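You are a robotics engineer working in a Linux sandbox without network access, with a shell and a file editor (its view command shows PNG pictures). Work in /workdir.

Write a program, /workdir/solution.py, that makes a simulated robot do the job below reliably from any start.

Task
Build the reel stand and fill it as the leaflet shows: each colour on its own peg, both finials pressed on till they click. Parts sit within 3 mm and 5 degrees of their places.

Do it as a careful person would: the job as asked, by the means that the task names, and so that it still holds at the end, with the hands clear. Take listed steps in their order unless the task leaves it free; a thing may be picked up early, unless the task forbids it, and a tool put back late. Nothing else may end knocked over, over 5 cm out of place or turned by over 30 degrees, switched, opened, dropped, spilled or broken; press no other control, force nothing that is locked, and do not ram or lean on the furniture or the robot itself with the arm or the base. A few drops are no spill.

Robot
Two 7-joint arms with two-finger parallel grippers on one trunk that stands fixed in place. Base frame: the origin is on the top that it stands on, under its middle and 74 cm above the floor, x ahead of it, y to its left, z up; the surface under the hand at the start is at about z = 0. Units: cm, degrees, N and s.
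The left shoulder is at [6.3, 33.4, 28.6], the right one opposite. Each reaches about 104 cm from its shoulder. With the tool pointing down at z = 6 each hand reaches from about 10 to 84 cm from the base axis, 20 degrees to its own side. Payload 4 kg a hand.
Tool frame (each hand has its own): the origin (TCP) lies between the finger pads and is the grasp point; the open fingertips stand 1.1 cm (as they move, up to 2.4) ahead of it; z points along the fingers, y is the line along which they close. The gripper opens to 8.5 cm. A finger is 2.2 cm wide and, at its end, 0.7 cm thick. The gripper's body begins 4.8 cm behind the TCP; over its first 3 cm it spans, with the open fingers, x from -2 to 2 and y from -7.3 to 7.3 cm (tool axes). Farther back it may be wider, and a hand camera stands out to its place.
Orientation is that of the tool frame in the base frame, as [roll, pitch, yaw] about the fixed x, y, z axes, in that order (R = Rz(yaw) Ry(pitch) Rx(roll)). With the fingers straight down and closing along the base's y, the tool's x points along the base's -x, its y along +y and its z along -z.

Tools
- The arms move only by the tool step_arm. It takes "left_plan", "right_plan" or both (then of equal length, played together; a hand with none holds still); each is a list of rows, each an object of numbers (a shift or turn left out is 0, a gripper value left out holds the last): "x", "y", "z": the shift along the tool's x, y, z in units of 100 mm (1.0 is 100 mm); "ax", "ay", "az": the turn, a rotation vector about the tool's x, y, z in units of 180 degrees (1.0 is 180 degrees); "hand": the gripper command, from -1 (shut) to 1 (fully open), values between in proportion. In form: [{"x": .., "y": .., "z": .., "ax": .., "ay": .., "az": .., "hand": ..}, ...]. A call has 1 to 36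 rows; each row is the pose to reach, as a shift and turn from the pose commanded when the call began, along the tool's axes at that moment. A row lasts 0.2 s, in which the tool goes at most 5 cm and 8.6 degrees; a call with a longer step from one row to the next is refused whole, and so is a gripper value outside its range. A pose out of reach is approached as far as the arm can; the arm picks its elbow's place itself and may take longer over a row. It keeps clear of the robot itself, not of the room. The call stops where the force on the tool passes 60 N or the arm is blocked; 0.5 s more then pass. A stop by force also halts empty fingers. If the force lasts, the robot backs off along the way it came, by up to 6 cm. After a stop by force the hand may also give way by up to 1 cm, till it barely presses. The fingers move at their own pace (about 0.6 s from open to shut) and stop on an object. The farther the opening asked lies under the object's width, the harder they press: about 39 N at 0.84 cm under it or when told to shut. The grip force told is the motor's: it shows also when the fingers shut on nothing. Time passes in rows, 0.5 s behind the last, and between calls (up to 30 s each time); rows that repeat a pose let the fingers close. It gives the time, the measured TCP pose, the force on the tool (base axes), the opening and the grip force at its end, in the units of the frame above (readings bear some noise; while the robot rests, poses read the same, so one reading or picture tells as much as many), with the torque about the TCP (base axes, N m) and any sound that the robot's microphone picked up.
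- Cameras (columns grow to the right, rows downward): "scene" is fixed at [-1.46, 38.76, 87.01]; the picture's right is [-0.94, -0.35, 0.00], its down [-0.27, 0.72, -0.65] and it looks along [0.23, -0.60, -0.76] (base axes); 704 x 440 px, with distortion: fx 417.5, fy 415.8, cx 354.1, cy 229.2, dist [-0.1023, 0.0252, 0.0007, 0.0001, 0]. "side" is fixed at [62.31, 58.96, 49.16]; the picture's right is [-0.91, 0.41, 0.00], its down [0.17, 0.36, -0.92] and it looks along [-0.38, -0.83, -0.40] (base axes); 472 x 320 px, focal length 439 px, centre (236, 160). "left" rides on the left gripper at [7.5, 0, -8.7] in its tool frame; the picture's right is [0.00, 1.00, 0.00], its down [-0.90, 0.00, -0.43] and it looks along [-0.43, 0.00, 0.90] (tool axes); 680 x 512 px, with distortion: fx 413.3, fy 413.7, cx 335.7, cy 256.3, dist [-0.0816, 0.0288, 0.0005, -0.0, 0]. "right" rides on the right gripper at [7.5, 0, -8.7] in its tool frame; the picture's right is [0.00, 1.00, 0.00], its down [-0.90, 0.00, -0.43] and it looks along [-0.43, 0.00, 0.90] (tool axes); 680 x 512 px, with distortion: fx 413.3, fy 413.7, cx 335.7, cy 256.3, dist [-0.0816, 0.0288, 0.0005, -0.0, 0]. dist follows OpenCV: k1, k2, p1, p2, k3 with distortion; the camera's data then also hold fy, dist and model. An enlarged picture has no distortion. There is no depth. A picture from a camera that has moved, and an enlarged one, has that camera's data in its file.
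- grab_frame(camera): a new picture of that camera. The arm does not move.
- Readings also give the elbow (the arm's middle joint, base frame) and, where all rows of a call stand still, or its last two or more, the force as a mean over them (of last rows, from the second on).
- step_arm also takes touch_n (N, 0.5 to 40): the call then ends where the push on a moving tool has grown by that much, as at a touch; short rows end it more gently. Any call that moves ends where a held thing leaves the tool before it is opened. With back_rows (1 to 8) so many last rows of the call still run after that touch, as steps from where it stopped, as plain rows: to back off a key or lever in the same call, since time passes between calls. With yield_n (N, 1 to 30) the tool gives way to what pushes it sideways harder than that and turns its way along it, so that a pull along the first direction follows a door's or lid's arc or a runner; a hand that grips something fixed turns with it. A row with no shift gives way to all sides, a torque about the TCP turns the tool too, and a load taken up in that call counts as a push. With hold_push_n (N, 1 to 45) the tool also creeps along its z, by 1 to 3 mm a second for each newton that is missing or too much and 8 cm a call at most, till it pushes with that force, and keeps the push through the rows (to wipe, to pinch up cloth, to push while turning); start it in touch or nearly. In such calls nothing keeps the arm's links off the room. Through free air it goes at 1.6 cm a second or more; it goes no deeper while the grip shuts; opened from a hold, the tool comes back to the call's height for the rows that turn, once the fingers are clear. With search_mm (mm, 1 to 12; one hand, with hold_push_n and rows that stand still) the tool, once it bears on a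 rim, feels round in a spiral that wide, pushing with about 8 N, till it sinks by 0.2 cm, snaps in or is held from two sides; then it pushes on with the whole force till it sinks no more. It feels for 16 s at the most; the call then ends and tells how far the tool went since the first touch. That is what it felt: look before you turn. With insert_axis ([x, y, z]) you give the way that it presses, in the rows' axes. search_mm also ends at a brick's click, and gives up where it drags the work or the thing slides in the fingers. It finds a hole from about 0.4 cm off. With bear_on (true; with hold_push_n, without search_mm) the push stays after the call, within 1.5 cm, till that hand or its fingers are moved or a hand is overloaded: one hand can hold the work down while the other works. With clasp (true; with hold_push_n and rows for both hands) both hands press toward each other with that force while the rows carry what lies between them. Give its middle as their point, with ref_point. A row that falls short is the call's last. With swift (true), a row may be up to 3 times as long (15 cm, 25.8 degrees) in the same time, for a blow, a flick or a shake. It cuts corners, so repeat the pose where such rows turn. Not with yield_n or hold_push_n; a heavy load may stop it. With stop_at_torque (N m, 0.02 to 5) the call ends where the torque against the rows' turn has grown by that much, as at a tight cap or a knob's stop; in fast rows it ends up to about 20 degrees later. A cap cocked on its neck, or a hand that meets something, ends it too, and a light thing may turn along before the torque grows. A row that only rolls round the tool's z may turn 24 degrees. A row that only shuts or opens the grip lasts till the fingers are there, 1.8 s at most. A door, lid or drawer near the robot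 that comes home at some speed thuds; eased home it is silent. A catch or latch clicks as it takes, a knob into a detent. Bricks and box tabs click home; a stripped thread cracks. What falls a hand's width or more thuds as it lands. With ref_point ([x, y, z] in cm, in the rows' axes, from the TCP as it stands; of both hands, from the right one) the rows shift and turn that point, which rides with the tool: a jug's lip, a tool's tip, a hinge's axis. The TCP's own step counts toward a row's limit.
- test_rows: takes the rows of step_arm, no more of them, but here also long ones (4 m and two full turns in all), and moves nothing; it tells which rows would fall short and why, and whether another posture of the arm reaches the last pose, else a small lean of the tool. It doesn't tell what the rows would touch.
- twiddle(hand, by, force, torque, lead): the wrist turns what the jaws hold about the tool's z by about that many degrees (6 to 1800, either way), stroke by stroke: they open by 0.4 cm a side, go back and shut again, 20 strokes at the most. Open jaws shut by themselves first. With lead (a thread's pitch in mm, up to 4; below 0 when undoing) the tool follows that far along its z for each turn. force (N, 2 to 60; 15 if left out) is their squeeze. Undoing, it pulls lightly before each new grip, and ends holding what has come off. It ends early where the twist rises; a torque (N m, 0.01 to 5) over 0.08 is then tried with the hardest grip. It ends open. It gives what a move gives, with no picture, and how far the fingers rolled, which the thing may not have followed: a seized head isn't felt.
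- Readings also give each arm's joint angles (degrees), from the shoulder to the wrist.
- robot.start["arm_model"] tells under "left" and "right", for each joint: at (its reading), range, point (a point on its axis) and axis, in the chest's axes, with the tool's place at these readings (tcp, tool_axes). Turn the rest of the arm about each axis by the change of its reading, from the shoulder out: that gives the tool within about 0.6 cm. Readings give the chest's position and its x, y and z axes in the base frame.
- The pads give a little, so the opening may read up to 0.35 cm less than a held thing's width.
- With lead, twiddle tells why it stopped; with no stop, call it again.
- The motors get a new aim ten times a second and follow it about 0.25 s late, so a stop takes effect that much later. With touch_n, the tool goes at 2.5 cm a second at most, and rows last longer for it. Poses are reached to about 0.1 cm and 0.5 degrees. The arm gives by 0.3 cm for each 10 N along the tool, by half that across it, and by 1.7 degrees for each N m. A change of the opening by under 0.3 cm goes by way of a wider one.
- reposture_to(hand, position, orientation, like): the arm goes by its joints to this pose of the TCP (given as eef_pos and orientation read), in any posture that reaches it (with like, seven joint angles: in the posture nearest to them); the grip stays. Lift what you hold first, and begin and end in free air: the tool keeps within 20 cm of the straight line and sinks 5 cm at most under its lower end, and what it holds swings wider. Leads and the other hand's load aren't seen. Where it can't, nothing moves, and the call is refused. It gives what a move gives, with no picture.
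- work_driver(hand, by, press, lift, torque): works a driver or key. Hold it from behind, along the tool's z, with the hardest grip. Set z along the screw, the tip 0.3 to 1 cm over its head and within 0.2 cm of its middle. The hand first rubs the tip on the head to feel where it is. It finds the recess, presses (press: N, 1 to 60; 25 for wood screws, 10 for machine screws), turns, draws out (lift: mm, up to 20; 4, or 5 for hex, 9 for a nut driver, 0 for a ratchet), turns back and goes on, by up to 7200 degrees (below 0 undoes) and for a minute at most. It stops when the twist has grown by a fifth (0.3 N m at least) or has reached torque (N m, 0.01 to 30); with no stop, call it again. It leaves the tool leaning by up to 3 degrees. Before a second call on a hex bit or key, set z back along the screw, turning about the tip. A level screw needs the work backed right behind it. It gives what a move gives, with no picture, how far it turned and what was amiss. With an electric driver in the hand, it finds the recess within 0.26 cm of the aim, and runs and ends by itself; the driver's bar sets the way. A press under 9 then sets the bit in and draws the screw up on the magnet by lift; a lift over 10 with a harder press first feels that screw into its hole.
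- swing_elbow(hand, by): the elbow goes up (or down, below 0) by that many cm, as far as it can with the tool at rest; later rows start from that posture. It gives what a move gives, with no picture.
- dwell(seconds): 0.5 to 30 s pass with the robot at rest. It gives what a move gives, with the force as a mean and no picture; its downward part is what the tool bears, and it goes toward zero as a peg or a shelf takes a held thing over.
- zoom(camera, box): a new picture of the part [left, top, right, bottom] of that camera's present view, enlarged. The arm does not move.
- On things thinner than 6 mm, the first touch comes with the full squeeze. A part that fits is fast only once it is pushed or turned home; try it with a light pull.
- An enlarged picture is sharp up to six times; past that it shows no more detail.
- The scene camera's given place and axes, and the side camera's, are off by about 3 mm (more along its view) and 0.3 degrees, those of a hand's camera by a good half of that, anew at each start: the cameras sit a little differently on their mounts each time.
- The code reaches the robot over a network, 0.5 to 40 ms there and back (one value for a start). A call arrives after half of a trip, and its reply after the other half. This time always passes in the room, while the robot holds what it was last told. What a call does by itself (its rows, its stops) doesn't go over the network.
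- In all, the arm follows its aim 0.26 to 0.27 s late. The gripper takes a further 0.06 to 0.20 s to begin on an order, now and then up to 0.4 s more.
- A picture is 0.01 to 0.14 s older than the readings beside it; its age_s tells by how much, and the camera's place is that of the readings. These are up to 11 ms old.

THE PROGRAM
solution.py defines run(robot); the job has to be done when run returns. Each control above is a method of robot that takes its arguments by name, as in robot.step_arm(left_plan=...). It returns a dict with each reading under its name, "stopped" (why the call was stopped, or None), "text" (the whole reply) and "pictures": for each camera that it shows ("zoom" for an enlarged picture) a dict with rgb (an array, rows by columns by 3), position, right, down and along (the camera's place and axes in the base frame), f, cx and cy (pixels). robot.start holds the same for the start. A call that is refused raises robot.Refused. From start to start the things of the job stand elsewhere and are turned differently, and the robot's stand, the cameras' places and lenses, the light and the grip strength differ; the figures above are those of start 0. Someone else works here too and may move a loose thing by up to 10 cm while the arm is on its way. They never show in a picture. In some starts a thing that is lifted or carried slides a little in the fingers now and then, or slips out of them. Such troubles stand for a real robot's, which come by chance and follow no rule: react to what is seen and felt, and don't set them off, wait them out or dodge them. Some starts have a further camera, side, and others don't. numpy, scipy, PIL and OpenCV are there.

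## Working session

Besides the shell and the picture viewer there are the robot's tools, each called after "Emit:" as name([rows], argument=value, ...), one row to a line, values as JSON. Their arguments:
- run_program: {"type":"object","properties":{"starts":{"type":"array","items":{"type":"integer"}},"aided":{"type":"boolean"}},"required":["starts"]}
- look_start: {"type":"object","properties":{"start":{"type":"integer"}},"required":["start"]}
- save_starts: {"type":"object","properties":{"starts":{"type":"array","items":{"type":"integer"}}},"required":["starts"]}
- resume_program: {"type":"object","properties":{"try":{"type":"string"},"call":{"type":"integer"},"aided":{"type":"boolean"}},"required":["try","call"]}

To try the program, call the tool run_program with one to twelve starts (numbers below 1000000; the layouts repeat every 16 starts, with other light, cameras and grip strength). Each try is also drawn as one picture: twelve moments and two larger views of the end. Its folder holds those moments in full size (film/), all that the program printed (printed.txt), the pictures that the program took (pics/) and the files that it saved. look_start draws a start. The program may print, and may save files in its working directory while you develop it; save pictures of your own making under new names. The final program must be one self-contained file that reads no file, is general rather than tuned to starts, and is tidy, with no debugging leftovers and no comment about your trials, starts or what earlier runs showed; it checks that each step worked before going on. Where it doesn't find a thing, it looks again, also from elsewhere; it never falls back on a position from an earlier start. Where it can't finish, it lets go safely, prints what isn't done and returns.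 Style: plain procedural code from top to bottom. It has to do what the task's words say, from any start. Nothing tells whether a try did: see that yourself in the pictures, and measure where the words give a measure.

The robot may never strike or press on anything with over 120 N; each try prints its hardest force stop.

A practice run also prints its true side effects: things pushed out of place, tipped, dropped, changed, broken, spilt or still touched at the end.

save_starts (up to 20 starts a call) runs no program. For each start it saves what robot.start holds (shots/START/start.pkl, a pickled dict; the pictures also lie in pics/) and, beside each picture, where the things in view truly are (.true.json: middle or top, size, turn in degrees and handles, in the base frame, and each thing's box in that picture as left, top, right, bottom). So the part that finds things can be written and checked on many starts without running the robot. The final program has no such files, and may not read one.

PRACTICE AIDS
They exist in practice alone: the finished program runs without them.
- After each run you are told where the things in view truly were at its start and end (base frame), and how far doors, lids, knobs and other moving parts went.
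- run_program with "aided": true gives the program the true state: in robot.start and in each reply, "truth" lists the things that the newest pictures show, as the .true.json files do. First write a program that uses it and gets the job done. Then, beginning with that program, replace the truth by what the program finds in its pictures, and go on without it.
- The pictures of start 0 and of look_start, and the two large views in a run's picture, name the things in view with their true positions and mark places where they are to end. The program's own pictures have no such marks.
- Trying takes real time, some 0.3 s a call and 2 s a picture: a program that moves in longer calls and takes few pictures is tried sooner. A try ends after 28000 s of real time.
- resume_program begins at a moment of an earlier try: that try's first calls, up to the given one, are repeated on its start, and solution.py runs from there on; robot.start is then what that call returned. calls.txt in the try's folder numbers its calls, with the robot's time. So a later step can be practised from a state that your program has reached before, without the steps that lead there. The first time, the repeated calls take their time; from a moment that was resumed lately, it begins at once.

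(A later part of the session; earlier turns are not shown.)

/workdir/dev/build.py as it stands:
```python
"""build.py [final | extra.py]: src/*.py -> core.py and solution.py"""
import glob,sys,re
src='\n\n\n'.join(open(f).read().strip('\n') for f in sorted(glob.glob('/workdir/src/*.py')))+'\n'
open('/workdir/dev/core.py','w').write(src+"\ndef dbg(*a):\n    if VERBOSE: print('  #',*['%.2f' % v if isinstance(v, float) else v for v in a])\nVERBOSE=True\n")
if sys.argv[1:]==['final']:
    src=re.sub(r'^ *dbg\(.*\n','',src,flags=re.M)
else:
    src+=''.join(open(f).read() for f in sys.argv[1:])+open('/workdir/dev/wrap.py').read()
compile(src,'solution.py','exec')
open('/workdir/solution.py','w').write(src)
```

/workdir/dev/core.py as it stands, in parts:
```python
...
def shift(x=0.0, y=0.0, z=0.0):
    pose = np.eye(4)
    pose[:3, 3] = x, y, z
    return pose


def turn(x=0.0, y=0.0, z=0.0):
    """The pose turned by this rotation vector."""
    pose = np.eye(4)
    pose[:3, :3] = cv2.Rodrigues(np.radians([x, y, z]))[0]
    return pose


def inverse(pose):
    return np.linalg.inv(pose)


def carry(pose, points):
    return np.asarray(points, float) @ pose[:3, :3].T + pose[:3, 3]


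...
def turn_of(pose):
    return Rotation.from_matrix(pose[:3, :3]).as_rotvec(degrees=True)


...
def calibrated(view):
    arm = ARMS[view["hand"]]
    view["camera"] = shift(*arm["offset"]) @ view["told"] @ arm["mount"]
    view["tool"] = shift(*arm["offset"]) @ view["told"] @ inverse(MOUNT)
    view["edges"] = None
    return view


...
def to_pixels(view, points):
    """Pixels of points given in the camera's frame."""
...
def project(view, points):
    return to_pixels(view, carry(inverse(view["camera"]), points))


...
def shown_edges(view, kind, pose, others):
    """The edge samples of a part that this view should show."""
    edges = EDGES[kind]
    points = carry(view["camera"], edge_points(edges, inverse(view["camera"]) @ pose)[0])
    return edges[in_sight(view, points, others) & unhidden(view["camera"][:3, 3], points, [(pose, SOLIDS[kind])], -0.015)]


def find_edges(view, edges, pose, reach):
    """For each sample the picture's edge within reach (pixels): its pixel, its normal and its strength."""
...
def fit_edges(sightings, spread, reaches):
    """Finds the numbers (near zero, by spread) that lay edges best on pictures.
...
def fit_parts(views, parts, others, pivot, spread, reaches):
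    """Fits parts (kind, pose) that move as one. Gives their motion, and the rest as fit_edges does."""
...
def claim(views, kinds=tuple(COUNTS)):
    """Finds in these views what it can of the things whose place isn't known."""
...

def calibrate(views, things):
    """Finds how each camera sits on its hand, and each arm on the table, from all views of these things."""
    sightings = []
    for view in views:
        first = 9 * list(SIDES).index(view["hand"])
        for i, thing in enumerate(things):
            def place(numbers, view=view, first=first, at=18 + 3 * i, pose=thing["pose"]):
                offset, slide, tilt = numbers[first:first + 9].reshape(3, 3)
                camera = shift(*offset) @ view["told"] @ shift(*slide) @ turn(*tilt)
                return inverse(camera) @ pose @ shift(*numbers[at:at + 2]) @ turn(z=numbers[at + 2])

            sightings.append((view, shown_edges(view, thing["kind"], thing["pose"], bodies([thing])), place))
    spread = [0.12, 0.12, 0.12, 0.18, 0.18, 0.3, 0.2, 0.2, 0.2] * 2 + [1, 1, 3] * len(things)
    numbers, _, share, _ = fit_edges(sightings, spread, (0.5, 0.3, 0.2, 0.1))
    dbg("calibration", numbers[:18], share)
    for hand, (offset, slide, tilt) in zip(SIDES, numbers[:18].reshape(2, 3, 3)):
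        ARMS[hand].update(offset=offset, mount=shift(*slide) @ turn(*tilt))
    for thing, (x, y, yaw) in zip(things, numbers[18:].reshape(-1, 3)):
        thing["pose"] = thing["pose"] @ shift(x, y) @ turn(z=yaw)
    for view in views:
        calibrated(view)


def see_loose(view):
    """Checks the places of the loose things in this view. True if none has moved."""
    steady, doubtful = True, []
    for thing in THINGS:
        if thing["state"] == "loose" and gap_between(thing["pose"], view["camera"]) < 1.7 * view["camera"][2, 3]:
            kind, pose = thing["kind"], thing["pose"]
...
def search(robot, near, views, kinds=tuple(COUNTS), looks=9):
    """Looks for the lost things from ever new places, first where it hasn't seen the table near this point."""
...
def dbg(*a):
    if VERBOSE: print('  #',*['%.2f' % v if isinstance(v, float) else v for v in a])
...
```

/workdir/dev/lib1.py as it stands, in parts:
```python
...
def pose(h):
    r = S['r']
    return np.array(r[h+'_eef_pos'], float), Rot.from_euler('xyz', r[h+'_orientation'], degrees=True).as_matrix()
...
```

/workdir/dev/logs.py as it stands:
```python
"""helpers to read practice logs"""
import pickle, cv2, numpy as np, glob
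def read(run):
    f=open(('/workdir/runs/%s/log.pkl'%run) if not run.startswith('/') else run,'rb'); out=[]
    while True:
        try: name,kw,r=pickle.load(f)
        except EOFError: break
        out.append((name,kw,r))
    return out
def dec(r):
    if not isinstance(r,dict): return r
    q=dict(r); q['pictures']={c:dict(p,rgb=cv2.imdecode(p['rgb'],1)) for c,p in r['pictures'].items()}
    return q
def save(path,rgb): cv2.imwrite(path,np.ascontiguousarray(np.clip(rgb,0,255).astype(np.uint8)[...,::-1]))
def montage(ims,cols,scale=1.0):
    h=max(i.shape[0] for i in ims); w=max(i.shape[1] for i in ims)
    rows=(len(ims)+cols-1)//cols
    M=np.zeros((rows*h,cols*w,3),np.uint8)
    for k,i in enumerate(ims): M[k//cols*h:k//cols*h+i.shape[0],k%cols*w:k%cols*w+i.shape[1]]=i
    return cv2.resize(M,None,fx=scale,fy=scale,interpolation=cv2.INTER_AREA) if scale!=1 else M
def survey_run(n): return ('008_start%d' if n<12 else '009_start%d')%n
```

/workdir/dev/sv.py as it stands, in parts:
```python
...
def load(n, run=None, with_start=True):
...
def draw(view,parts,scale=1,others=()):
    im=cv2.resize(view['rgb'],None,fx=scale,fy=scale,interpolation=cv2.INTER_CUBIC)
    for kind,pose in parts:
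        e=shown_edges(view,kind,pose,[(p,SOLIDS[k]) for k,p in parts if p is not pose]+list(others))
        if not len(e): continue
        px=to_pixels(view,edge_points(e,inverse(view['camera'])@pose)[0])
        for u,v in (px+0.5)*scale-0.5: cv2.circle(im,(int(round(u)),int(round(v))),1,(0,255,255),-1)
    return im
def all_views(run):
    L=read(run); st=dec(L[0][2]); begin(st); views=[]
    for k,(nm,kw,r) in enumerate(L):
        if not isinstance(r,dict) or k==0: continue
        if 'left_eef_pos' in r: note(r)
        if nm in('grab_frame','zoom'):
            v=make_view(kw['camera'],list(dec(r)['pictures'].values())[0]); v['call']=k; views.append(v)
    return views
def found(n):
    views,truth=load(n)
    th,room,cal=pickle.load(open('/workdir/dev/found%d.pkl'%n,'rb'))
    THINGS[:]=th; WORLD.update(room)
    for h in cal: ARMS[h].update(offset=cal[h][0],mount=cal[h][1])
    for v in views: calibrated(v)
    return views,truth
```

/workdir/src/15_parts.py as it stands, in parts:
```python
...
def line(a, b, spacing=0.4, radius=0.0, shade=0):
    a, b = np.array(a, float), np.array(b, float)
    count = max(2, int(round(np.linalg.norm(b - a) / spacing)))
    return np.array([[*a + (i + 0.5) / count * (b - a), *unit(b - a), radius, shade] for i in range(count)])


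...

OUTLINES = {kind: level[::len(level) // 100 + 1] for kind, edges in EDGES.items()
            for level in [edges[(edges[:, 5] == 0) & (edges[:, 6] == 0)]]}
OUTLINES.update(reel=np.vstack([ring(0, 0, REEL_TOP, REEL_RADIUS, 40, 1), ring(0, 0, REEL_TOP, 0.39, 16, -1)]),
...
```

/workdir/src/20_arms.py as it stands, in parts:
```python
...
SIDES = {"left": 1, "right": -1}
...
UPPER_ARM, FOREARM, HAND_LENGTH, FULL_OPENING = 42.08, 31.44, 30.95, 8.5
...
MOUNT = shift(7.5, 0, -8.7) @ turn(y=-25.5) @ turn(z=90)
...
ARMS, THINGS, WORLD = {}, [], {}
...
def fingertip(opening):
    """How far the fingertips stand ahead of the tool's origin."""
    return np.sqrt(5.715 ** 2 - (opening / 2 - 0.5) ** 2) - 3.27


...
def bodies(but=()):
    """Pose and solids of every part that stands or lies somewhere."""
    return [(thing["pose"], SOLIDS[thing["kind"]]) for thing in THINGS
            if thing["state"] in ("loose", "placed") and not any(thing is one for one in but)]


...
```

View /workdir/view/p.png

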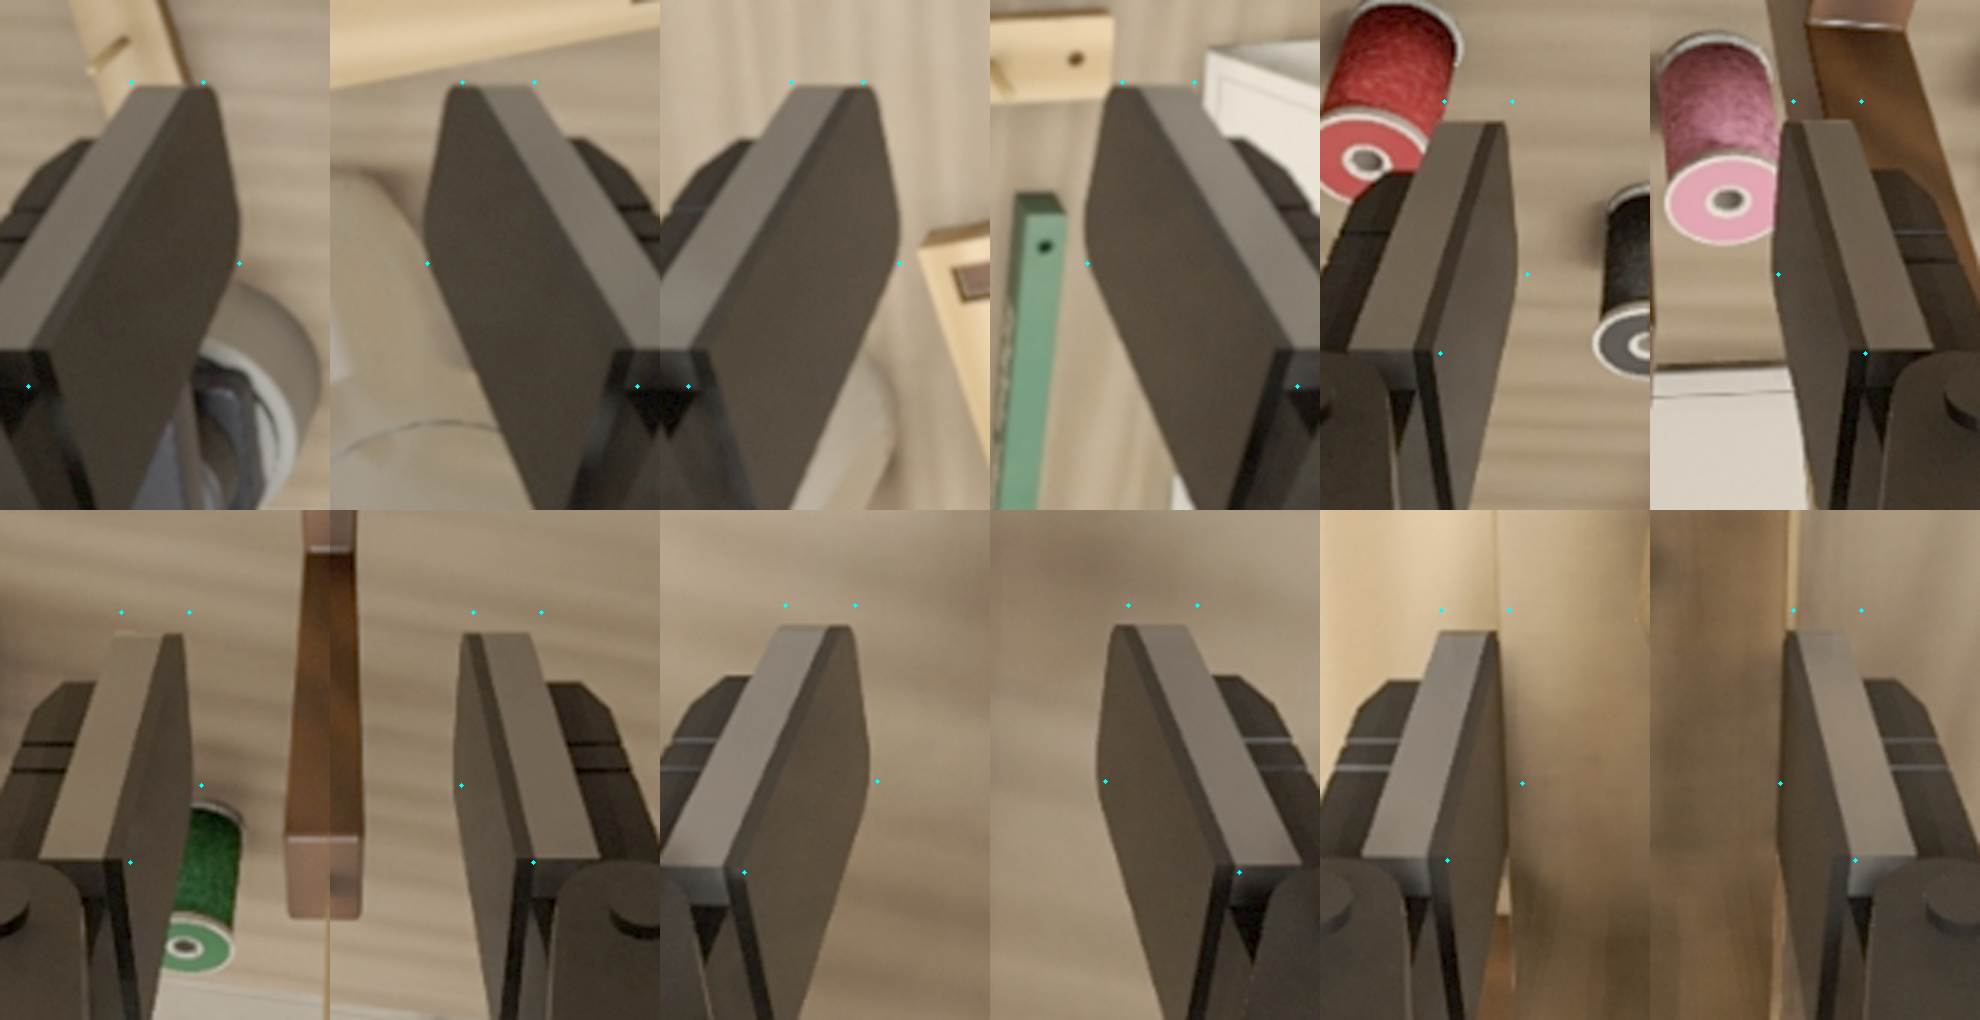

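```bash
cd /workdir/dev && cat > t10.py <<'E'
from sv import *
def finger_edges(half=4.25,tip=1.1,th=0.72):
    one=np.vstack([line((1.1,half+.15,tip),(1.1,half+th-.08,tip),0.06),line((-0.7,half,tip),(0.7,half,tip),0.12),
      line((-1.1,half,tip-3.4),(-1.1,half,tip-.4),0.2),line((1.1,half+th,tip-3.6),(1.1,half+th,tip-.1),0.2),
      line((1.1,half+.25,tip-3.75),(1.1,half+th-.08,tip-3.75),0.06)])
    return np.vstack([one,one*[1,-1,1,1,-1,1,1,1]])
F=finger_edges(); R=[]
for n in range(16):
    views,truth=found(n)
    for h in SIDES:
        vs=[v for v in views if v['hand']==h and v['opening']>8.3]
        rot=ARMS[h]['mount'].copy(); rot[:3,3]=0
        S=[(v,F,lambda x:inverse(MOUNT@shift(*x)@rot)) for v in vs]
        x,d,sh,c=fit_edges(S,[.2,.2,.4],(0.3,0.2,0.1,0.05,0.03))
        each=np.array([fit_edges([(v,F,lambda y:inverse(MOUNT@shift(*x+y)@rot))],[.2,.2,.4],(0.1,0.05,0.03))[0] for v in vs])
        m=ARMS[h]['mount'][:3,3]
        print(n,h[0],len(vs),'finger',x,'%.2f'%sh,'scatter',each.std(0),'multi',m,'off',ARMS[h]['offset'],'rot',turn_of(rot),'f %.1f'%vs[0]['focal'][0])
        R.append(np.r_[x,m,ARMS[h]['offset']])
R=np.array(R); print(R.mean(0),R.std(0)); d=R[:,:3]-R[:,3:6]; print(d.mean(0),d.std(0)); d=R[:,2]-(R[:,5]-R[:,8]); print(d.mean(),d.std())
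E
python3 t10.py
```

```text
0 l 4 finger [-0.09 -0.01  0.09] 0.63 scatter [0.02 0.01 0.01] multi [-0.03  0.13  0.17] off [ 0.07 -0.01  0.04] rot [ 0.28 -0.17 -0.04] f 413.3
0 r 5 finger [-0.1  -0.26 -0.32] 0.61 scatter [0.   0.02 0.04] multi [-0.07 -0.34 -0.37] off [-0.07  0.01 -0.13] rot [-0.23 -0.02 -0.  ] f 413.3
1 l 4 finger [-0.09  0.03 -0.42] 0.68 scatter [0.   0.   0.01] multi [-0.04  0.1  -0.43] off [ 0.01 -0.04  0.04] rot [ 0.03 -0.11  0.14] f 413.3
1 r 5 finger [ 0.01 -0.08  0.08] 0.73 scatter [0.02 0.01 0.01] multi [ 0.04 -0.03  0.07] off [-0.01  0.04 -0.19] rot [ 0.16  0.02 -0.12] f 413.3
2 l 4 finger [ 0.15  0.05 -0.15] 0.71 scatter [0.01 0.01 0.02] multi [ 0.21  0.16 -0.1 ] off [ 0.03 -0.04  0.03] rot [ 0.01  0.02 -0.03] f 413.3
2 r 5 finger [-0.12 -0.06 -0.13] 0.59 scatter [0.01 0.01 0.02] multi [-0.12 -0.1   0.04] off [-0.03  0.04  0.13] rot [ 0.02 -0.1  -0.16] f 413.3
3 l 4 finger [-0.05  0.07  0.03] 0.69 scatter [0. 0. 0.] multi [-0.04  0.1  -0.14] off [ 0.   -0.07 -0.09] rot [-0.05 -0.01  0.15] f 413.3
3 r 5 finger [0.08 0.03 0.09] 0.76 scatter [0.01 0.01 0.04] multi [0.1  0.04 0.27] off [-0.    0.07  0.02] rot [0.13 0.03 0.01] f 413.3
4 l 4 finger [ 0.02  0.11 -0.32] 0.70 scatter [0.02 0.01 0.01] multi [ 0.04  0.33 -0.55] off [ 0.06  0.05 -0.29] rot [ 0.12 -0.04  0.11] f 413.3
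4 r 5 finger [ 0.13 -0.1  -0.27] 0.74 scatter [0.01 0.01 0.01] multi [ 0.14 -0.21 -0.03] off [-0.06 -0.05  0.09] rot [-0.2  -0.1   0.13] f 413.3
5 l 4 finger [0.1  0.01 0.  ] 0.56 scatter [0.01 0.01 0.01] multi [0.18 0.17 0.01] off [ 0.02 -0.04 -0.04] rot [ 0.13 -0.12  0.04] f 413.3
5 r 5 finger [-0.19 -0.04 -0.04] 0.72 scatter [0.01 0.03 0.04] multi [-0.15 -0.1   0.2 ] off [-0.02  0.04  0.18] rot [-0.12 -0.1   0.07] f 413.3
6 l 4 finger [-0.    0.1   0.22] 0.53 scatter [0.   0.   0.01] multi [-0.01  0.11  0.25] off [-0.01 -0.02  0.09] rot [0.1  0.01 0.07] f 413.3
6 r 5 finger [0.11 0.03 0.01] 0.69 scatter [0.01 0.   0.01] multi [ 0.16 -0.11  0.42] off [0.01 0.02 0.16] rot [-0.01 -0.08  0.04] f 413.3
7 l 4 finger [ 0.19 -0.03 -0.15] 0.58 scatter [0.   0.   0.01] multi [ 0.2   0.05 -0.3 ] off [ 0.05 -0.06 -0.13] rot [ 0.09 -0.01  0.02] f 413.3
7 r 5 finger [-0.1  -0.03  0.16] 0.60 scatter [0.02 0.01 0.01] multi [-0.06 -0.04  0.16] off [-0.05  0.06 -0.15] rot [-0.01 -0.04  0.01] f 413.3
8 l 4 finger [-0.04 -0.05  0.02] 0.75 scatter [0.02 0.01 0.01] multi [-0.02 -0.03  0.13] off [-0.02  0.07  0.14] rot [0.13 0.02 0.13] f 413.3
8 r 5 finger [ 0.04 -0.04  0.  ] 0.79 scatter [0.01 0.01 0.01] multi [ 0.04 -0.1   0.28] off [ 0.02 -0.07  0.17] rot [-0.25  0.08  0.03] f 413.3
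9 l 4 finger [ 0.07 -0.2  -0.11] 0.61 scatter [0.   0.   0.01] multi [ 0.11 -0.19 -0.15] off [0.05 0.02 0.02] rot [-0.12 -0.1  -0.01] f 413.3
9 r 5 finger [-0.2  -0.04  0.12] 0.63 scatter [0.01 0.01 0.03] multi [-0.19 -0.07  0.27] off [-0.05 -0.02  0.06] rot [-0.01 -0.04 -0.22] f 413.3
10 l 4 finger [-0.05  0.15 -0.04] 0.64 scatter [0.01 0.01 0.03] multi [-0.03  0.18 -0.03] off [-0.04  0.01  0.07] rot [ 0.07  0.06 -0.24] f 413.3
10 r 5 finger [ 0.13 -0.03 -0.12] 0.77 scatter [0.01 0.01 0.02] multi [ 0.14 -0.02  0.04] off [ 0.04 -0.01  0.11] rot [ 0.07  0.01 -0.05] f 413.3
11 l 4 finger [ 0.14  0.02 -0.04] 0.53 scatter [0. 0. 0.] multi [ 0.16  0.21 -0.25] off [ 0.05  0.03 -0.2 ] rot [0.11 0.1  0.22] f 413.3
11 r 5 finger [ 0.12  0.05 -0.19] 0.76 scatter [0.   0.01 0.02] multi [ 0.09 -0.02  0.03] off [-0.05 -0.03  0.11] rot [ 0.1   0.13 -0.04] f 413.3
12 l 4 finger [ 0.08  0.07 -0.05] 0.56 scatter [0. 0. 0.] multi [0.1  0.08 0.1 ] off [-0.05  0.04  0.14] rot [0.2  0.12 0.01] f 413.3
12 r 5 finger [ 0.01  0.18 -0.22] 0.61 scatter [0.01 0.01 0.03] multi [ 0.02  0.18 -0.14] off [ 0.05 -0.04  0.06] rot [0.14 0.1  0.03] f 413.3
13 l 4 finger [-0.04 -0.09  0.06] 0.67 scatter [0.01 0.01 0.01] multi [0.01 0.02 0.13] off [-0.05  0.    0.02] rot [-0.01  0.09  0.01] f 413.3
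13 r 5 finger [-0.01 -0.   -0.39] 0.63 scatter [0.   0.   0.01] multi [ 0.01 -0.1  -0.16] off [ 0.05 -0.    0.2 ] rot [-0.04 -0.22 -0.13] f 413.3
14 l 4 finger [-0.01 -0.06 -0.23] 0.63 scatter [0. 0. 0.] multi [ 0.05  0.16 -0.36] off [-0.06  0.02 -0.16] rot [ 0.03 -0.1  -0.22] f 413.3
14 r 5 finger [-0.06  0.07 -0.41] 0.70 scatter [0.02 0.01 0.02] multi [-0.04  0.05 -0.22] off [ 0.06 -0.02  0.06] rot [-0.08  0.18 -0.13] f 413.3
15 l 4 finger [-0.01  0.12 -0.07] 0.75 scatter [0.01 0.01 0.02] multi [-0.    0.28 -0.2 ] off [-0.04  0.01 -0.17] rot [ 0.15 -0.15 -0.07] f 413.3
15 r 5 finger [-0.23 -0.   -0.25] 0.73 scatter [0.01 0.01 0.01] multi [-0.2  -0.05 -0.13] off [ 0.04 -0.01 -0.04] rot [-0.06  0.03 -0.17] f 413.3
[-0.   -0.   -0.1   0.03  0.03 -0.03  0.   -0.    0.01] [0.11 0.09 0.17 0.11 0.15 0.23 0.04 0.04 0.13]
[-0.03 -0.03 -0.06] [0.02 0.09 0.15]
-0.053656130645242314 0.07859227553795281
```

```bash
cd /workdir/dev && cat > t10.py <<'E'
from sv import *
from scipy.optimize import least_squares
def groups(p):
    half,tip,out,xp,xm,back,h2=p
    return [line((xp,4.42,tip),(xp,4.88,tip),0.06),line((-0.7,h2,tip),(0.7,h2,tip),0.12),
      line((xm,half,-2.3),(xm,half,0.7),0.2),line((xp,out,-2.4),(xp,out,0.95),0.2),
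      line((xp,4.5,back),(xp,4.88,back),0.06)]
def both(g): return np.vstack([g,g*[1,-1,1,1,-1,1,1,1]])
D=[]
for n in range(16):
    views,truth=found(n)
    for h in SIDES:
        rot=ARMS[h]['mount'].copy(); m=rot[:3,3].copy(); rot[:3,3]=0; m[2]-=ARMS[h]['offset'][2]
        D.append([[v for v in views if v['hand']==h and v['opening']>8.3][:3],rot,m,np.zeros(3)])
p=np.array([4.25,1.1,4.97,1.1,-1.1,-2.65,4.25])
for it in range(3):
    F=both(np.vstack(groups(p))); obs=[]; shs=[]
    for d in D:
        vs,rot=d[:2]
        x,_,sh,c=fit_edges([(v,F,lambda x:inverse(MOUNT@shift(*x)@rot)) for v in vs],[.2,.2,.4],(0.3,0.2,0.1,0.05,0.03)); d[3]=x; shs.append(sh)
        obs.append([find_edges(v,F,inverse(MOUNT@shift(*x)@rot),3.0) for v in vs])
    def res(q):
        F=both(np.vstack(groups(q[:7]))); X=q[7:].reshape(-1,3); r=[]
        for d,o,x in zip(D,obs,X):
            px=to_pixels(d[0][0],carry(inverse(MOUNT@shift(*x)@d[1]),F[:,:3]))
            r+=[((px-a)*nn).sum(1)*(s>0.6) for a,nn,s in o]
        mean=(X-[d[2] for d in D]).mean(0)
        return np.concatenate(r+[np.tile([X[:,1].mean(),mean[2]],100)*20,np.tile([q[3]+q[4],q[0]-4.25],100)*10])
    s=least_squares(res,np.r_[p,np.concatenate([d[3] for d in D])],loss='soft_l1',f_scale=0.4,max_nfev=8)
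    p=s.x[:7]; print(np.round(p,3).tolist(),np.mean(shs),np.abs(s.fun).mean(),s.x[7:].reshape(-1,3).mean(0))
E
time python3 t10.py; cat > t11.py <<'E'
from sv import *
for n in range(16):
    views,truth=found(n); W=[s[0,0]-s[0,3] for _,s in WORLD['walls']]; b=THINGS[0]['pose'][:2,3]
    st=pickle.load(open(f'/workdir/shots/{n}/start.pkl','rb'))
    print(n,W,b,np.array(st['pictures']['scene']['position']),np.array(st['pictures']['scene']['along']),st['right_eef_pos'],st['left_eef_pos'],'%.0f'%st['right_orientation'][2])
E
python3 t11.py
```

```text
[4.252, 1.182, 4.952, 1.065, -1.064, -2.571, 4.283] 0.6738626 0.24310172649749398 [-0.01  0.   -0.02]
[4.254, 1.189, 4.964, 1.059, -1.058, -2.575, 4.295] 0.8762807 0.19336545056471738 [-0.01  0.   -0.04]
[4.255, 1.192, 4.963, 1.06, -1.058, -2.576, 4.296] 0.8761618 0.1934947380545535 [-0.01  0.   -0.04]
0 [np.float64(73.5), np.float64(83.5)] [ 26.86 -25.69] [-1.46 38.76 87.01] [ 0.23 -0.6  -0.76] [17.1, -66.22, 32.22] [54.25, -3.32, 34.85] -180
1 [np.float64(73.5), np.float64(83.5)] [ 25.61 -27.68] [-5.33 38.07 79.21] [ 0.29 -0.61 -0.74] [17.01, -66.22, 29.19] [37.62, -1.07, 25.1] 180
2 [np.float64(73.5), np.float64(53.5)] [30.95  6.41] [-13.01  57.01 122.77] [ 0.34 -0.44 -0.83] [50.0, -42.44, 31.69] [54.29, 2.83, 34.22] -180
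3 [np.float64(73.5), np.float64(63.5)] [30.42 -2.63] [38.98 77.47 68.61] [-0.08 -0.78 -0.62] [40.88, -48.68, 26.75] [37.4, -4.15, 32.42] -180
4 [np.float64(73.5), np.float64(93.5)] [ 24.79 -34.13] [-10.72  15.28  96.8 ] [ 0.35 -0.38 -0.86] [20.88, -78.17, 29.49] [54.31, -1.04, 28.3] 180
5 [np.float64(73.5), np.float64(53.5)] [29.33  4.27] [-106.58  108.2   151.68] [ 0.6  -0.52 -0.61] [43.64, -45.05, 33.03] [53.82, 7.56, 30.17] -180
6 [np.float64(73.5), np.float64(88.5)] [ 26.76 -31.09] [-3.79  8.85 92.49] [ 0.34 -0.37 -0.86] [20.97, -78.15, 27.68] [45.29, -7.99, 34.97] -180
7 [np.float64(73.5), np.float64(93.5)] [ 25.68 -34.29] [-10.91  12.33  80.93] [ 0.42 -0.55 -0.72] [20.85, -78.16, 29.66] [37.6, -1.14, 24.95] 180
8 [np.float64(73.5), np.float64(53.5)] [24.98  8.15] [-25.33  63.86  78.9 ] [ 0.42 -0.64 -0.64] [49.79, -36.42, 27.53] [53.97, 6.31, 28.49] -180
9 [np.float64(73.5), np.float64(53.5)] [28.93  1.27] [58.23 96.2  97.19] [-0.21 -0.71 -0.67] [43.22, -32.97, 30.88] [37.49, 3.04, 27.62] -180
10 [np.float64(73.5), np.float64(43.5)] [34.76 17.12] [-10.16 -29.74  91.5 ] [ 0.45  0.36 -0.82] [44.5, -11.62, 24.24] [41.02, 20.78, 29.61] 180
11 [np.float64(68.5), np.float64(58.5)] [26.1  -0.53] [-11.41  81.11 100.04] [ 0.29 -0.67 -0.68] [39.62, -48.58, 34.87] [54.32, -2.01, 29.88] 180
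12 [np.float64(68.5), np.float64(48.5)] [24.79 10.84] [ 6.04 91.59 51.35] [ 0.19 -0.86 -0.47] [46.92, -41.59, 31.93] [44.97, 9.49, 29.88] 180
13 [np.float64(73.5), np.float64(53.5)] [21.3   6.23] [ -4.54 -42.59  97.13] [ 0.31  0.39 -0.86] [50.07, -21.2, 30.0] [42.83, 16.8, 27.85] 180
14 [np.float64(73.5), np.float64(53.5)] [22.72  6.58] [-17.61  76.41 122.03] [ 0.27 -0.53 -0.8 ] [45.99, -34.73, 29.32] [44.96, 9.69, 29.44] -180
15 [np.float64(73.5), np.float64(43.5)] [23.83 14.77] [19.61 87.53 71.52] [ 0.15 -0.71 -0.68] [47.81, -25.86, 25.1] [41.31, 20.19, 27.22] 180
real	0m16.164s
user	0m16.186s
sys	0m0.553s
```

```bash
cd /workdir && python3 - <<'E'
import re
def sub(path,old,new,count=1):
    s=open(path).read(); assert old in s,(path,old); open(path,'w').write(s.replace(old,new,count))
open('dev/ed.py','w').write('''import re
def sub(name,old,new,count=1):
    import glob; path=glob.glob('/workdir/src/%s*'%name)[0]
    s=open(path).read(); assert old in s,(path,old); open(path,'w').write(s.replace(old,new,count))
def setdef(new,after=None):
    """replace (or add after another) top-level functions by name"""
    import glob
    for block in re.split(r'\\n\\n\\n(?=def )',new.strip('\\n')):
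        name=re.match(r'def (\\w+)',block).group(1); done=False
        for target,keep in ((name,False),(after,True)):
            for path in sorted(glob.glob('/workdir/src/*.py')):
                s=open(path).read(); m=re.search(r'^def %s\\(.*?(?=\\n\\n\\n|\\n*\\Z)'%target,s,re.S|re.M)
                if m and not done:
                    open(path,'w').write(s[:m.start()]+(m.group(0)+'\\n\\n\\n' if keep else '')+block+s[m.end():]); done=True
        assert done,name
        after=name
def deldef(name):
    import glob
    for path in sorted(glob.glob('/workdir/src/*.py')):
        s=open(path).read(); t=re.sub(r'^def %s\\(.*?(\\n\\n\\n|\\n*\\Z)'%name,'',s,flags=re.S|re.M)
        if t!=s: open(path,'w').write(t); return
    assert 0,name
''')
E
cd dev && python3 - <<'E'
from ed import *
sub('15','''
OUTLINES = {kind''','''# The edges of the fully open fingers, in the tool's frame.
FINGER_EDGES = np.vstack([line((x0, side * y0, z0), (x1, side * y1, z1), 0.1) for side in (-1, 1)
                          for x0, x1, y0, y1, z0, z1 in
                          ((1.06, 1.06, 4.42, 4.88, 1.19, 1.19), (1.06, 1.06, 4.5, 4.88, -2.58, -2.58),
                           (1.06, 1.06, 4.96, 4.96, -2.4, 0.95), (-1.06, -1.06, 4.255, 4.255, -2.3, 0.7),
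                           (-0.7, 0.7, 4.3, 4.3, 1.19, 1.19))])

OUTLINES = {kind''')
setdef('''
def calibrate(views, things):
    """Finds how each camera sits on its hand, and each arm on the table, from the fingers and these things."""
    sightings = []
    for view in views:
        first = 9 * list(SIDES).index(view["hand"])

        def mount(numbers, first=first):
            return shift(*numbers[first + 3:first + 6]) @ turn(*numbers[first + 6:first + 9])

        if view["opening"] > FULL_OPENING - 0.1:
            sightings.append((view, FINGER_EDGES, lambda numbers, mount=mount: inverse(MOUNT @ mount(numbers))))
        for i, thing in enumerate(things):
            def place(numbers, view=view, first=first, mount=mount, at=18 + 3 * i, pose=thing["pose"]):
                camera = shift(*numbers[first:first + 3]) @ view["told"] @ mount(numbers)
                return inverse(camera) @ shift(*numbers[at:at + 2]) @ swung(pose, numbers[at + 2])

            sightings.append((view, shown_edges(view, thing["kind"], thing["pose"], bodies([thing])), place))
    spread = [0.1, 0.1, 0.1, 0.15, 0.15, 0.25, 0.2, 0.2, 0.2] * 2 + [1, 1, 3] * len(things)
    numbers, _, share, _ = fit_edges(sightings, spread, (0.4, 0.25, 0.15, 0.08, 0.05))
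    dbg("calibration", numbers[:18], share)
    for hand, (offset, slide, tilt) in zip(SIDES, numbers[:18].reshape(2, 3, 3)):
        ARMS[hand].update(offset=offset, mount=shift(*slide) @ turn(*tilt))
    for thing, (x, y, yaw) in zip(things, numbers[18:].reshape(-1, 3)):
        thing["pose"] = shift(x, y) @ swung(thing["pose"], yaw)
    for view in views:
        calibrated(view)
''')
setdef('''
def swung(pose, yaw):
    """The pose turned about the upright through its origin."""
    return shift(*pose[:3, 3]) @ turn(z=yaw) @ shift(*-pose[:3, 3]) @ pose
''',after='turn')
E
python3 build.py && cat > t12.py <<'E'
from sv import *
import sys
for run in ('012_start0','012_start4'):
    V=all_views(run); S=[v for v in V if v['opening']>8.3][:9]
    claim(S,['base']); calibrate(S,THINGS[:1]); core.VERBOSE=False; claim(S,['cheek','rail']); core.VERBOSE=True
    calibrate(S,[t for t in THINGS if t['state']=='loose'])
    pickle.dump({h:(a['offset'],a['mount']) for h,a in ARMS.items()},open('/tmp/cal_%s.pkl'%run,'wb'))
    R=[]
    for v in V:
        calibrated(v); o=v['opening']; r=[]
        for s in (-1,1):
            F=FINGER_EDGES[FINGER_EDGES[:,1]*s>0]
            x,d,sh,c=fit_edges([(v,F,lambda x:inverse(MOUNT@ARMS[v['hand']]['mount'])@shift(0,s*(o-8.51)/2+s*x[0],fingertip(o)-1.19+x[1]))],[.2,.3],(.3,.2,.1,.05)); r+=[*x,sh]
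        R.append([o,*r])
    R=np.array(R)
    for o in np.unique(R[:,0].round(0)): m=(R[:,0].round(0)==o)&(R[:,3]>.5); print(m.sum(),np.median(R[m],0),R[m].std(0))
E
python3 t12.py
```

```text
  # found base [ 26.93 -25.89   0.  ] 0.58
  # calibration [ 0.07 -0.    0.05 -0.12 -0.02  0.18  0.14 -0.04 -0.09 -0.07 -0.   -0.02 -0.16 -0.29 -0.4  -0.14  0.15 -0.17] 0.92045194
  # calibration [ 0.06  0.    0.09 -0.12 -0.01  0.18  0.15 -0.05 -0.08 -0.06 -0.   -0.05 -0.14 -0.29 -0.4  -0.17  0.1  -0.13] 0.8734738
8 [ 1.81 -0.07  0.08  0.7  -0.08  0.09  0.66] [0.17 0.04 0.01 0.08 0.04 0.01 0.08]
44 [ 2.8  -0.06  0.09  0.8  -0.07  0.1   0.79] [0.16 0.02 0.08 0.06 0.02 0.1  0.06]
29 [ 4.47 -0.    0.1   0.94 -0.01  0.1   0.94] [0.37 0.02 0.13 0.06 0.02 0.16 0.06]
25 [5.32 0.01 0.1  0.94 0.   0.11 0.94] [0.28 0.01 0.01 0.02 0.01 0.   0.02]
3 [5.99 0.01 0.11 0.94 0.   0.12 0.94] [0.01 0.01 0.01 0.01 0.01 0.   0.  ]
1 [8.46 0.02 0.13 0.89 0.02 0.13 0.91] [0. 0. 0. 0. 0. 0. 0.]
5 [ 8.51 -0.    0.15  0.93 -0.    0.15  0.93] [0.   0.   0.   0.01 0.   0.   0.02]
  # found base [ 24.78 -34.12   0.  ] 0.70
  # calibration [-0.01  0.06  0.07  0.01  0.11 -0.25  0.03  0.04  0.03  0.01 -0.06  0.04  0.11 -0.07 -0.2  -0.08 -0.03  0.07] 0.963817
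  # calibration [-0.    0.06  0.04  0.01  0.1  -0.25  0.    0.02  0.04  0.   -0.06  0.01  0.11 -0.07 -0.2  -0.08 -0.03  0.04] 0.90676785
4 [ 1.81 -0.06  0.09  0.65 -0.06  0.1   0.63] [0.01 0.   0.   0.02 0.   0.   0.01]
2 [ 3.44 -0.01  0.11  0.9  -0.02  0.11  0.94] [0.   0.   0.   0.03 0.   0.   0.01]
36 [ 3.61 -0.05 -0.28  0.85 -0.05 -0.25  0.84] [0.13 0.01 0.1  0.05 0.01 0.17 0.08]
12 [ 5.2  -0.    0.13  0.94 -0.    0.13  0.93] [0.02 0.01 0.   0.03 0.01 0.   0.02]
12 [ 6.01 -0.01  0.13  0.95 -0.01  0.13  0.94] [0.03 0.01 0.01 0.02 0.01 0.01 0.02]
5 [8.49 0.01 0.14 0.93 0.01 0.14 0.93] [0.   0.   0.   0.01 0.   0.   0.03]
4 [ 8.51 -0.    0.15  0.95  0.    0.16  0.94] [0.   0.   0.   0.03 0.   0.   0.  ]
```

```bash
cd /workdir/dev && python3 - <<'E'
from ed import *
sub('20','- 3.27','- 3.16')
E
python3 build.py && cat > t13.py <<'E'
from sv import *
run='012_start0'
V=all_views(run); L=read(run)
for h,(o,m) in pickle.load(open('/tmp/cal_%s.pkl'%run,'rb')).items(): ARMS[h].update(offset=o,mount=m)
ims=[]
for v in V:
    calibrated(v)
    if 2.7<v['opening']<2.9:
        tr=[t for t in L[v['call']][2]['truth'] if np.linalg.norm(np.array(t['centre'])-v['tool'][:3,3])<4 and 'reel' in t['name']]
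        if not tr: continue
        p=shift(*tr[0]['centre'])@shift(z=-2.2)
        m,d,sh,c=fit_parts([v],[('reel',p)],[],v['tool']@shift(z=1.4),(0.3,0.15,0.3,0.5,4,0.7),(0.4,0.2,0.1,0.05))
        print(v['call'],v['hand'],tr[0]['name'],tr[0]['tilt'],(m@p-p)[:3,3],turn_of(m),'%.2f'%sh,c)
        if len(ims)<6 and v['call']%2:
            im=draw(v,[('reel',m@p)],3); c=(project(v,carry(p,[0,0,2.6]))*3).astype(int); ims.append(im[max(c[1]-330,0):c[1]+330,c[0]-270:c[0]+270])
save('/workdir/view/p.png',montage(ims,3))
E
python3 t13.py
```

```text
140 right red thread reel 1 [-0.03 -0.14  0.51] [ 1.03 -0.76 -0.1 ] 0.74 89
144 right red thread reel 1 [ 0.03 -0.08  0.18] [-1.26 -0.   -0.05] 0.67 87
151 right red thread reel 1 [ 0.03 -0.2   0.51] [ 0.28 -0.22 -0.03] 0.74 89
155 right red thread reel 1 [ 0.01 -0.11  0.27] [-1.25  0.08 -0.04] 0.73 87
162 right red thread reel 1 [ 0.02 -0.14  0.54] [ 0.02 -0.03 -0.  ] 0.76 89
166 right red thread reel 1 [ 0.01 -0.08  0.16] [-1.47 -0.11 -0.09] 0.67 87
174 right red thread reel 1 [ 0.02 -0.14  0.36] [-1.16  0.42  0.03] 0.73 86
178 right red thread reel 0 [-0.04 -0.08  0.16] [-0.94 -0.22 -0.08] 0.66 87
186 right red thread reel 2 [ 0.11 -0.19  0.48] [-1.57  0.22  0.14] 0.74 88
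204 right red thread reel 0 [0.04 0.01 0.21] [-0.17 -1.27 -0.05] 0.86 89
208 right red thread reel 1 [0.01 0.06 0.11] [-0.19 -0.29 -0.04] 0.86 89
258 right orange thread reel 0 [0.07 0.05 0.46] [-1.49  3.3   0.02] 0.58 87
262 right orange thread reel 2 [0.12 0.06 0.37] [-0.39  1.66  0.01] 0.71 88
269 right orange thread reel 0 [ 0.02 -0.02  0.36] [-1.24  2.87  0.05] 0.67 89
273 right orange thread reel 3 [0.24 0.01 0.44] [ 0.02  0.08 -0.  ] 0.71 87
368 right teal thread reel 0 [0.03 0.14 0.15] [0.28 0.   0.02] 0.88 106
372 right teal thread reel 0 [ 0.   -0.05  0.03] [-0.78  0.41  0.07] 0.69 105
392 right blue thread reel 0 [ 0.06 -0.04  0.12] [-1.06 -0.46 -0.05] 0.92 91
396 right blue thread reel 1 [ 0.1  -0.03  0.09] [-0.03  0.04 -0.01] 0.90 91
436 right pink thread reel 0 [ 0.12 -0.03  0.05] [ 0.02  0.11 -0.01] 0.92 109
440 right pink thread reel 0 [ 0.14 -0.09  0.03] [0.06 0.02 0.01] 0.93 111
458 right white thread reel 0 [0.1  0.02 0.02] [-1.41 -1.04  0.05] 0.87 54
462 right white thread reel 1 [ 0.02  0.06 -0.05] [-0.17 -0.37  0.07] 0.85 54
481 right grey thread reel 0 [ 0.08 -0.03  0.06] [0.69 0.12 0.1 ] 0.97 102
485 right grey thread reel 0 [ 0.08 -0.09  0.04] [ 0.27 -0.06  0.07] 0.91 104
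503 right brown thread reel 0 [ 0.13 -0.    0.01] [-0.57 -0.27 -0.01] 0.80 90
507 right brown thread reel 1 [ 0.08 -0.02 -0.02] [-0.41 -0.   -0.04] 0.85 90
525 right black thread reel 0 [ 0.04 -0.02  0.13] [-0.45 -0.66 -0.  ] 0.82 102
529 right black thread reel 1 [ 0.13 -0.09  0.12] [-0.08 -0.16  0.  ] 0.86 103
```

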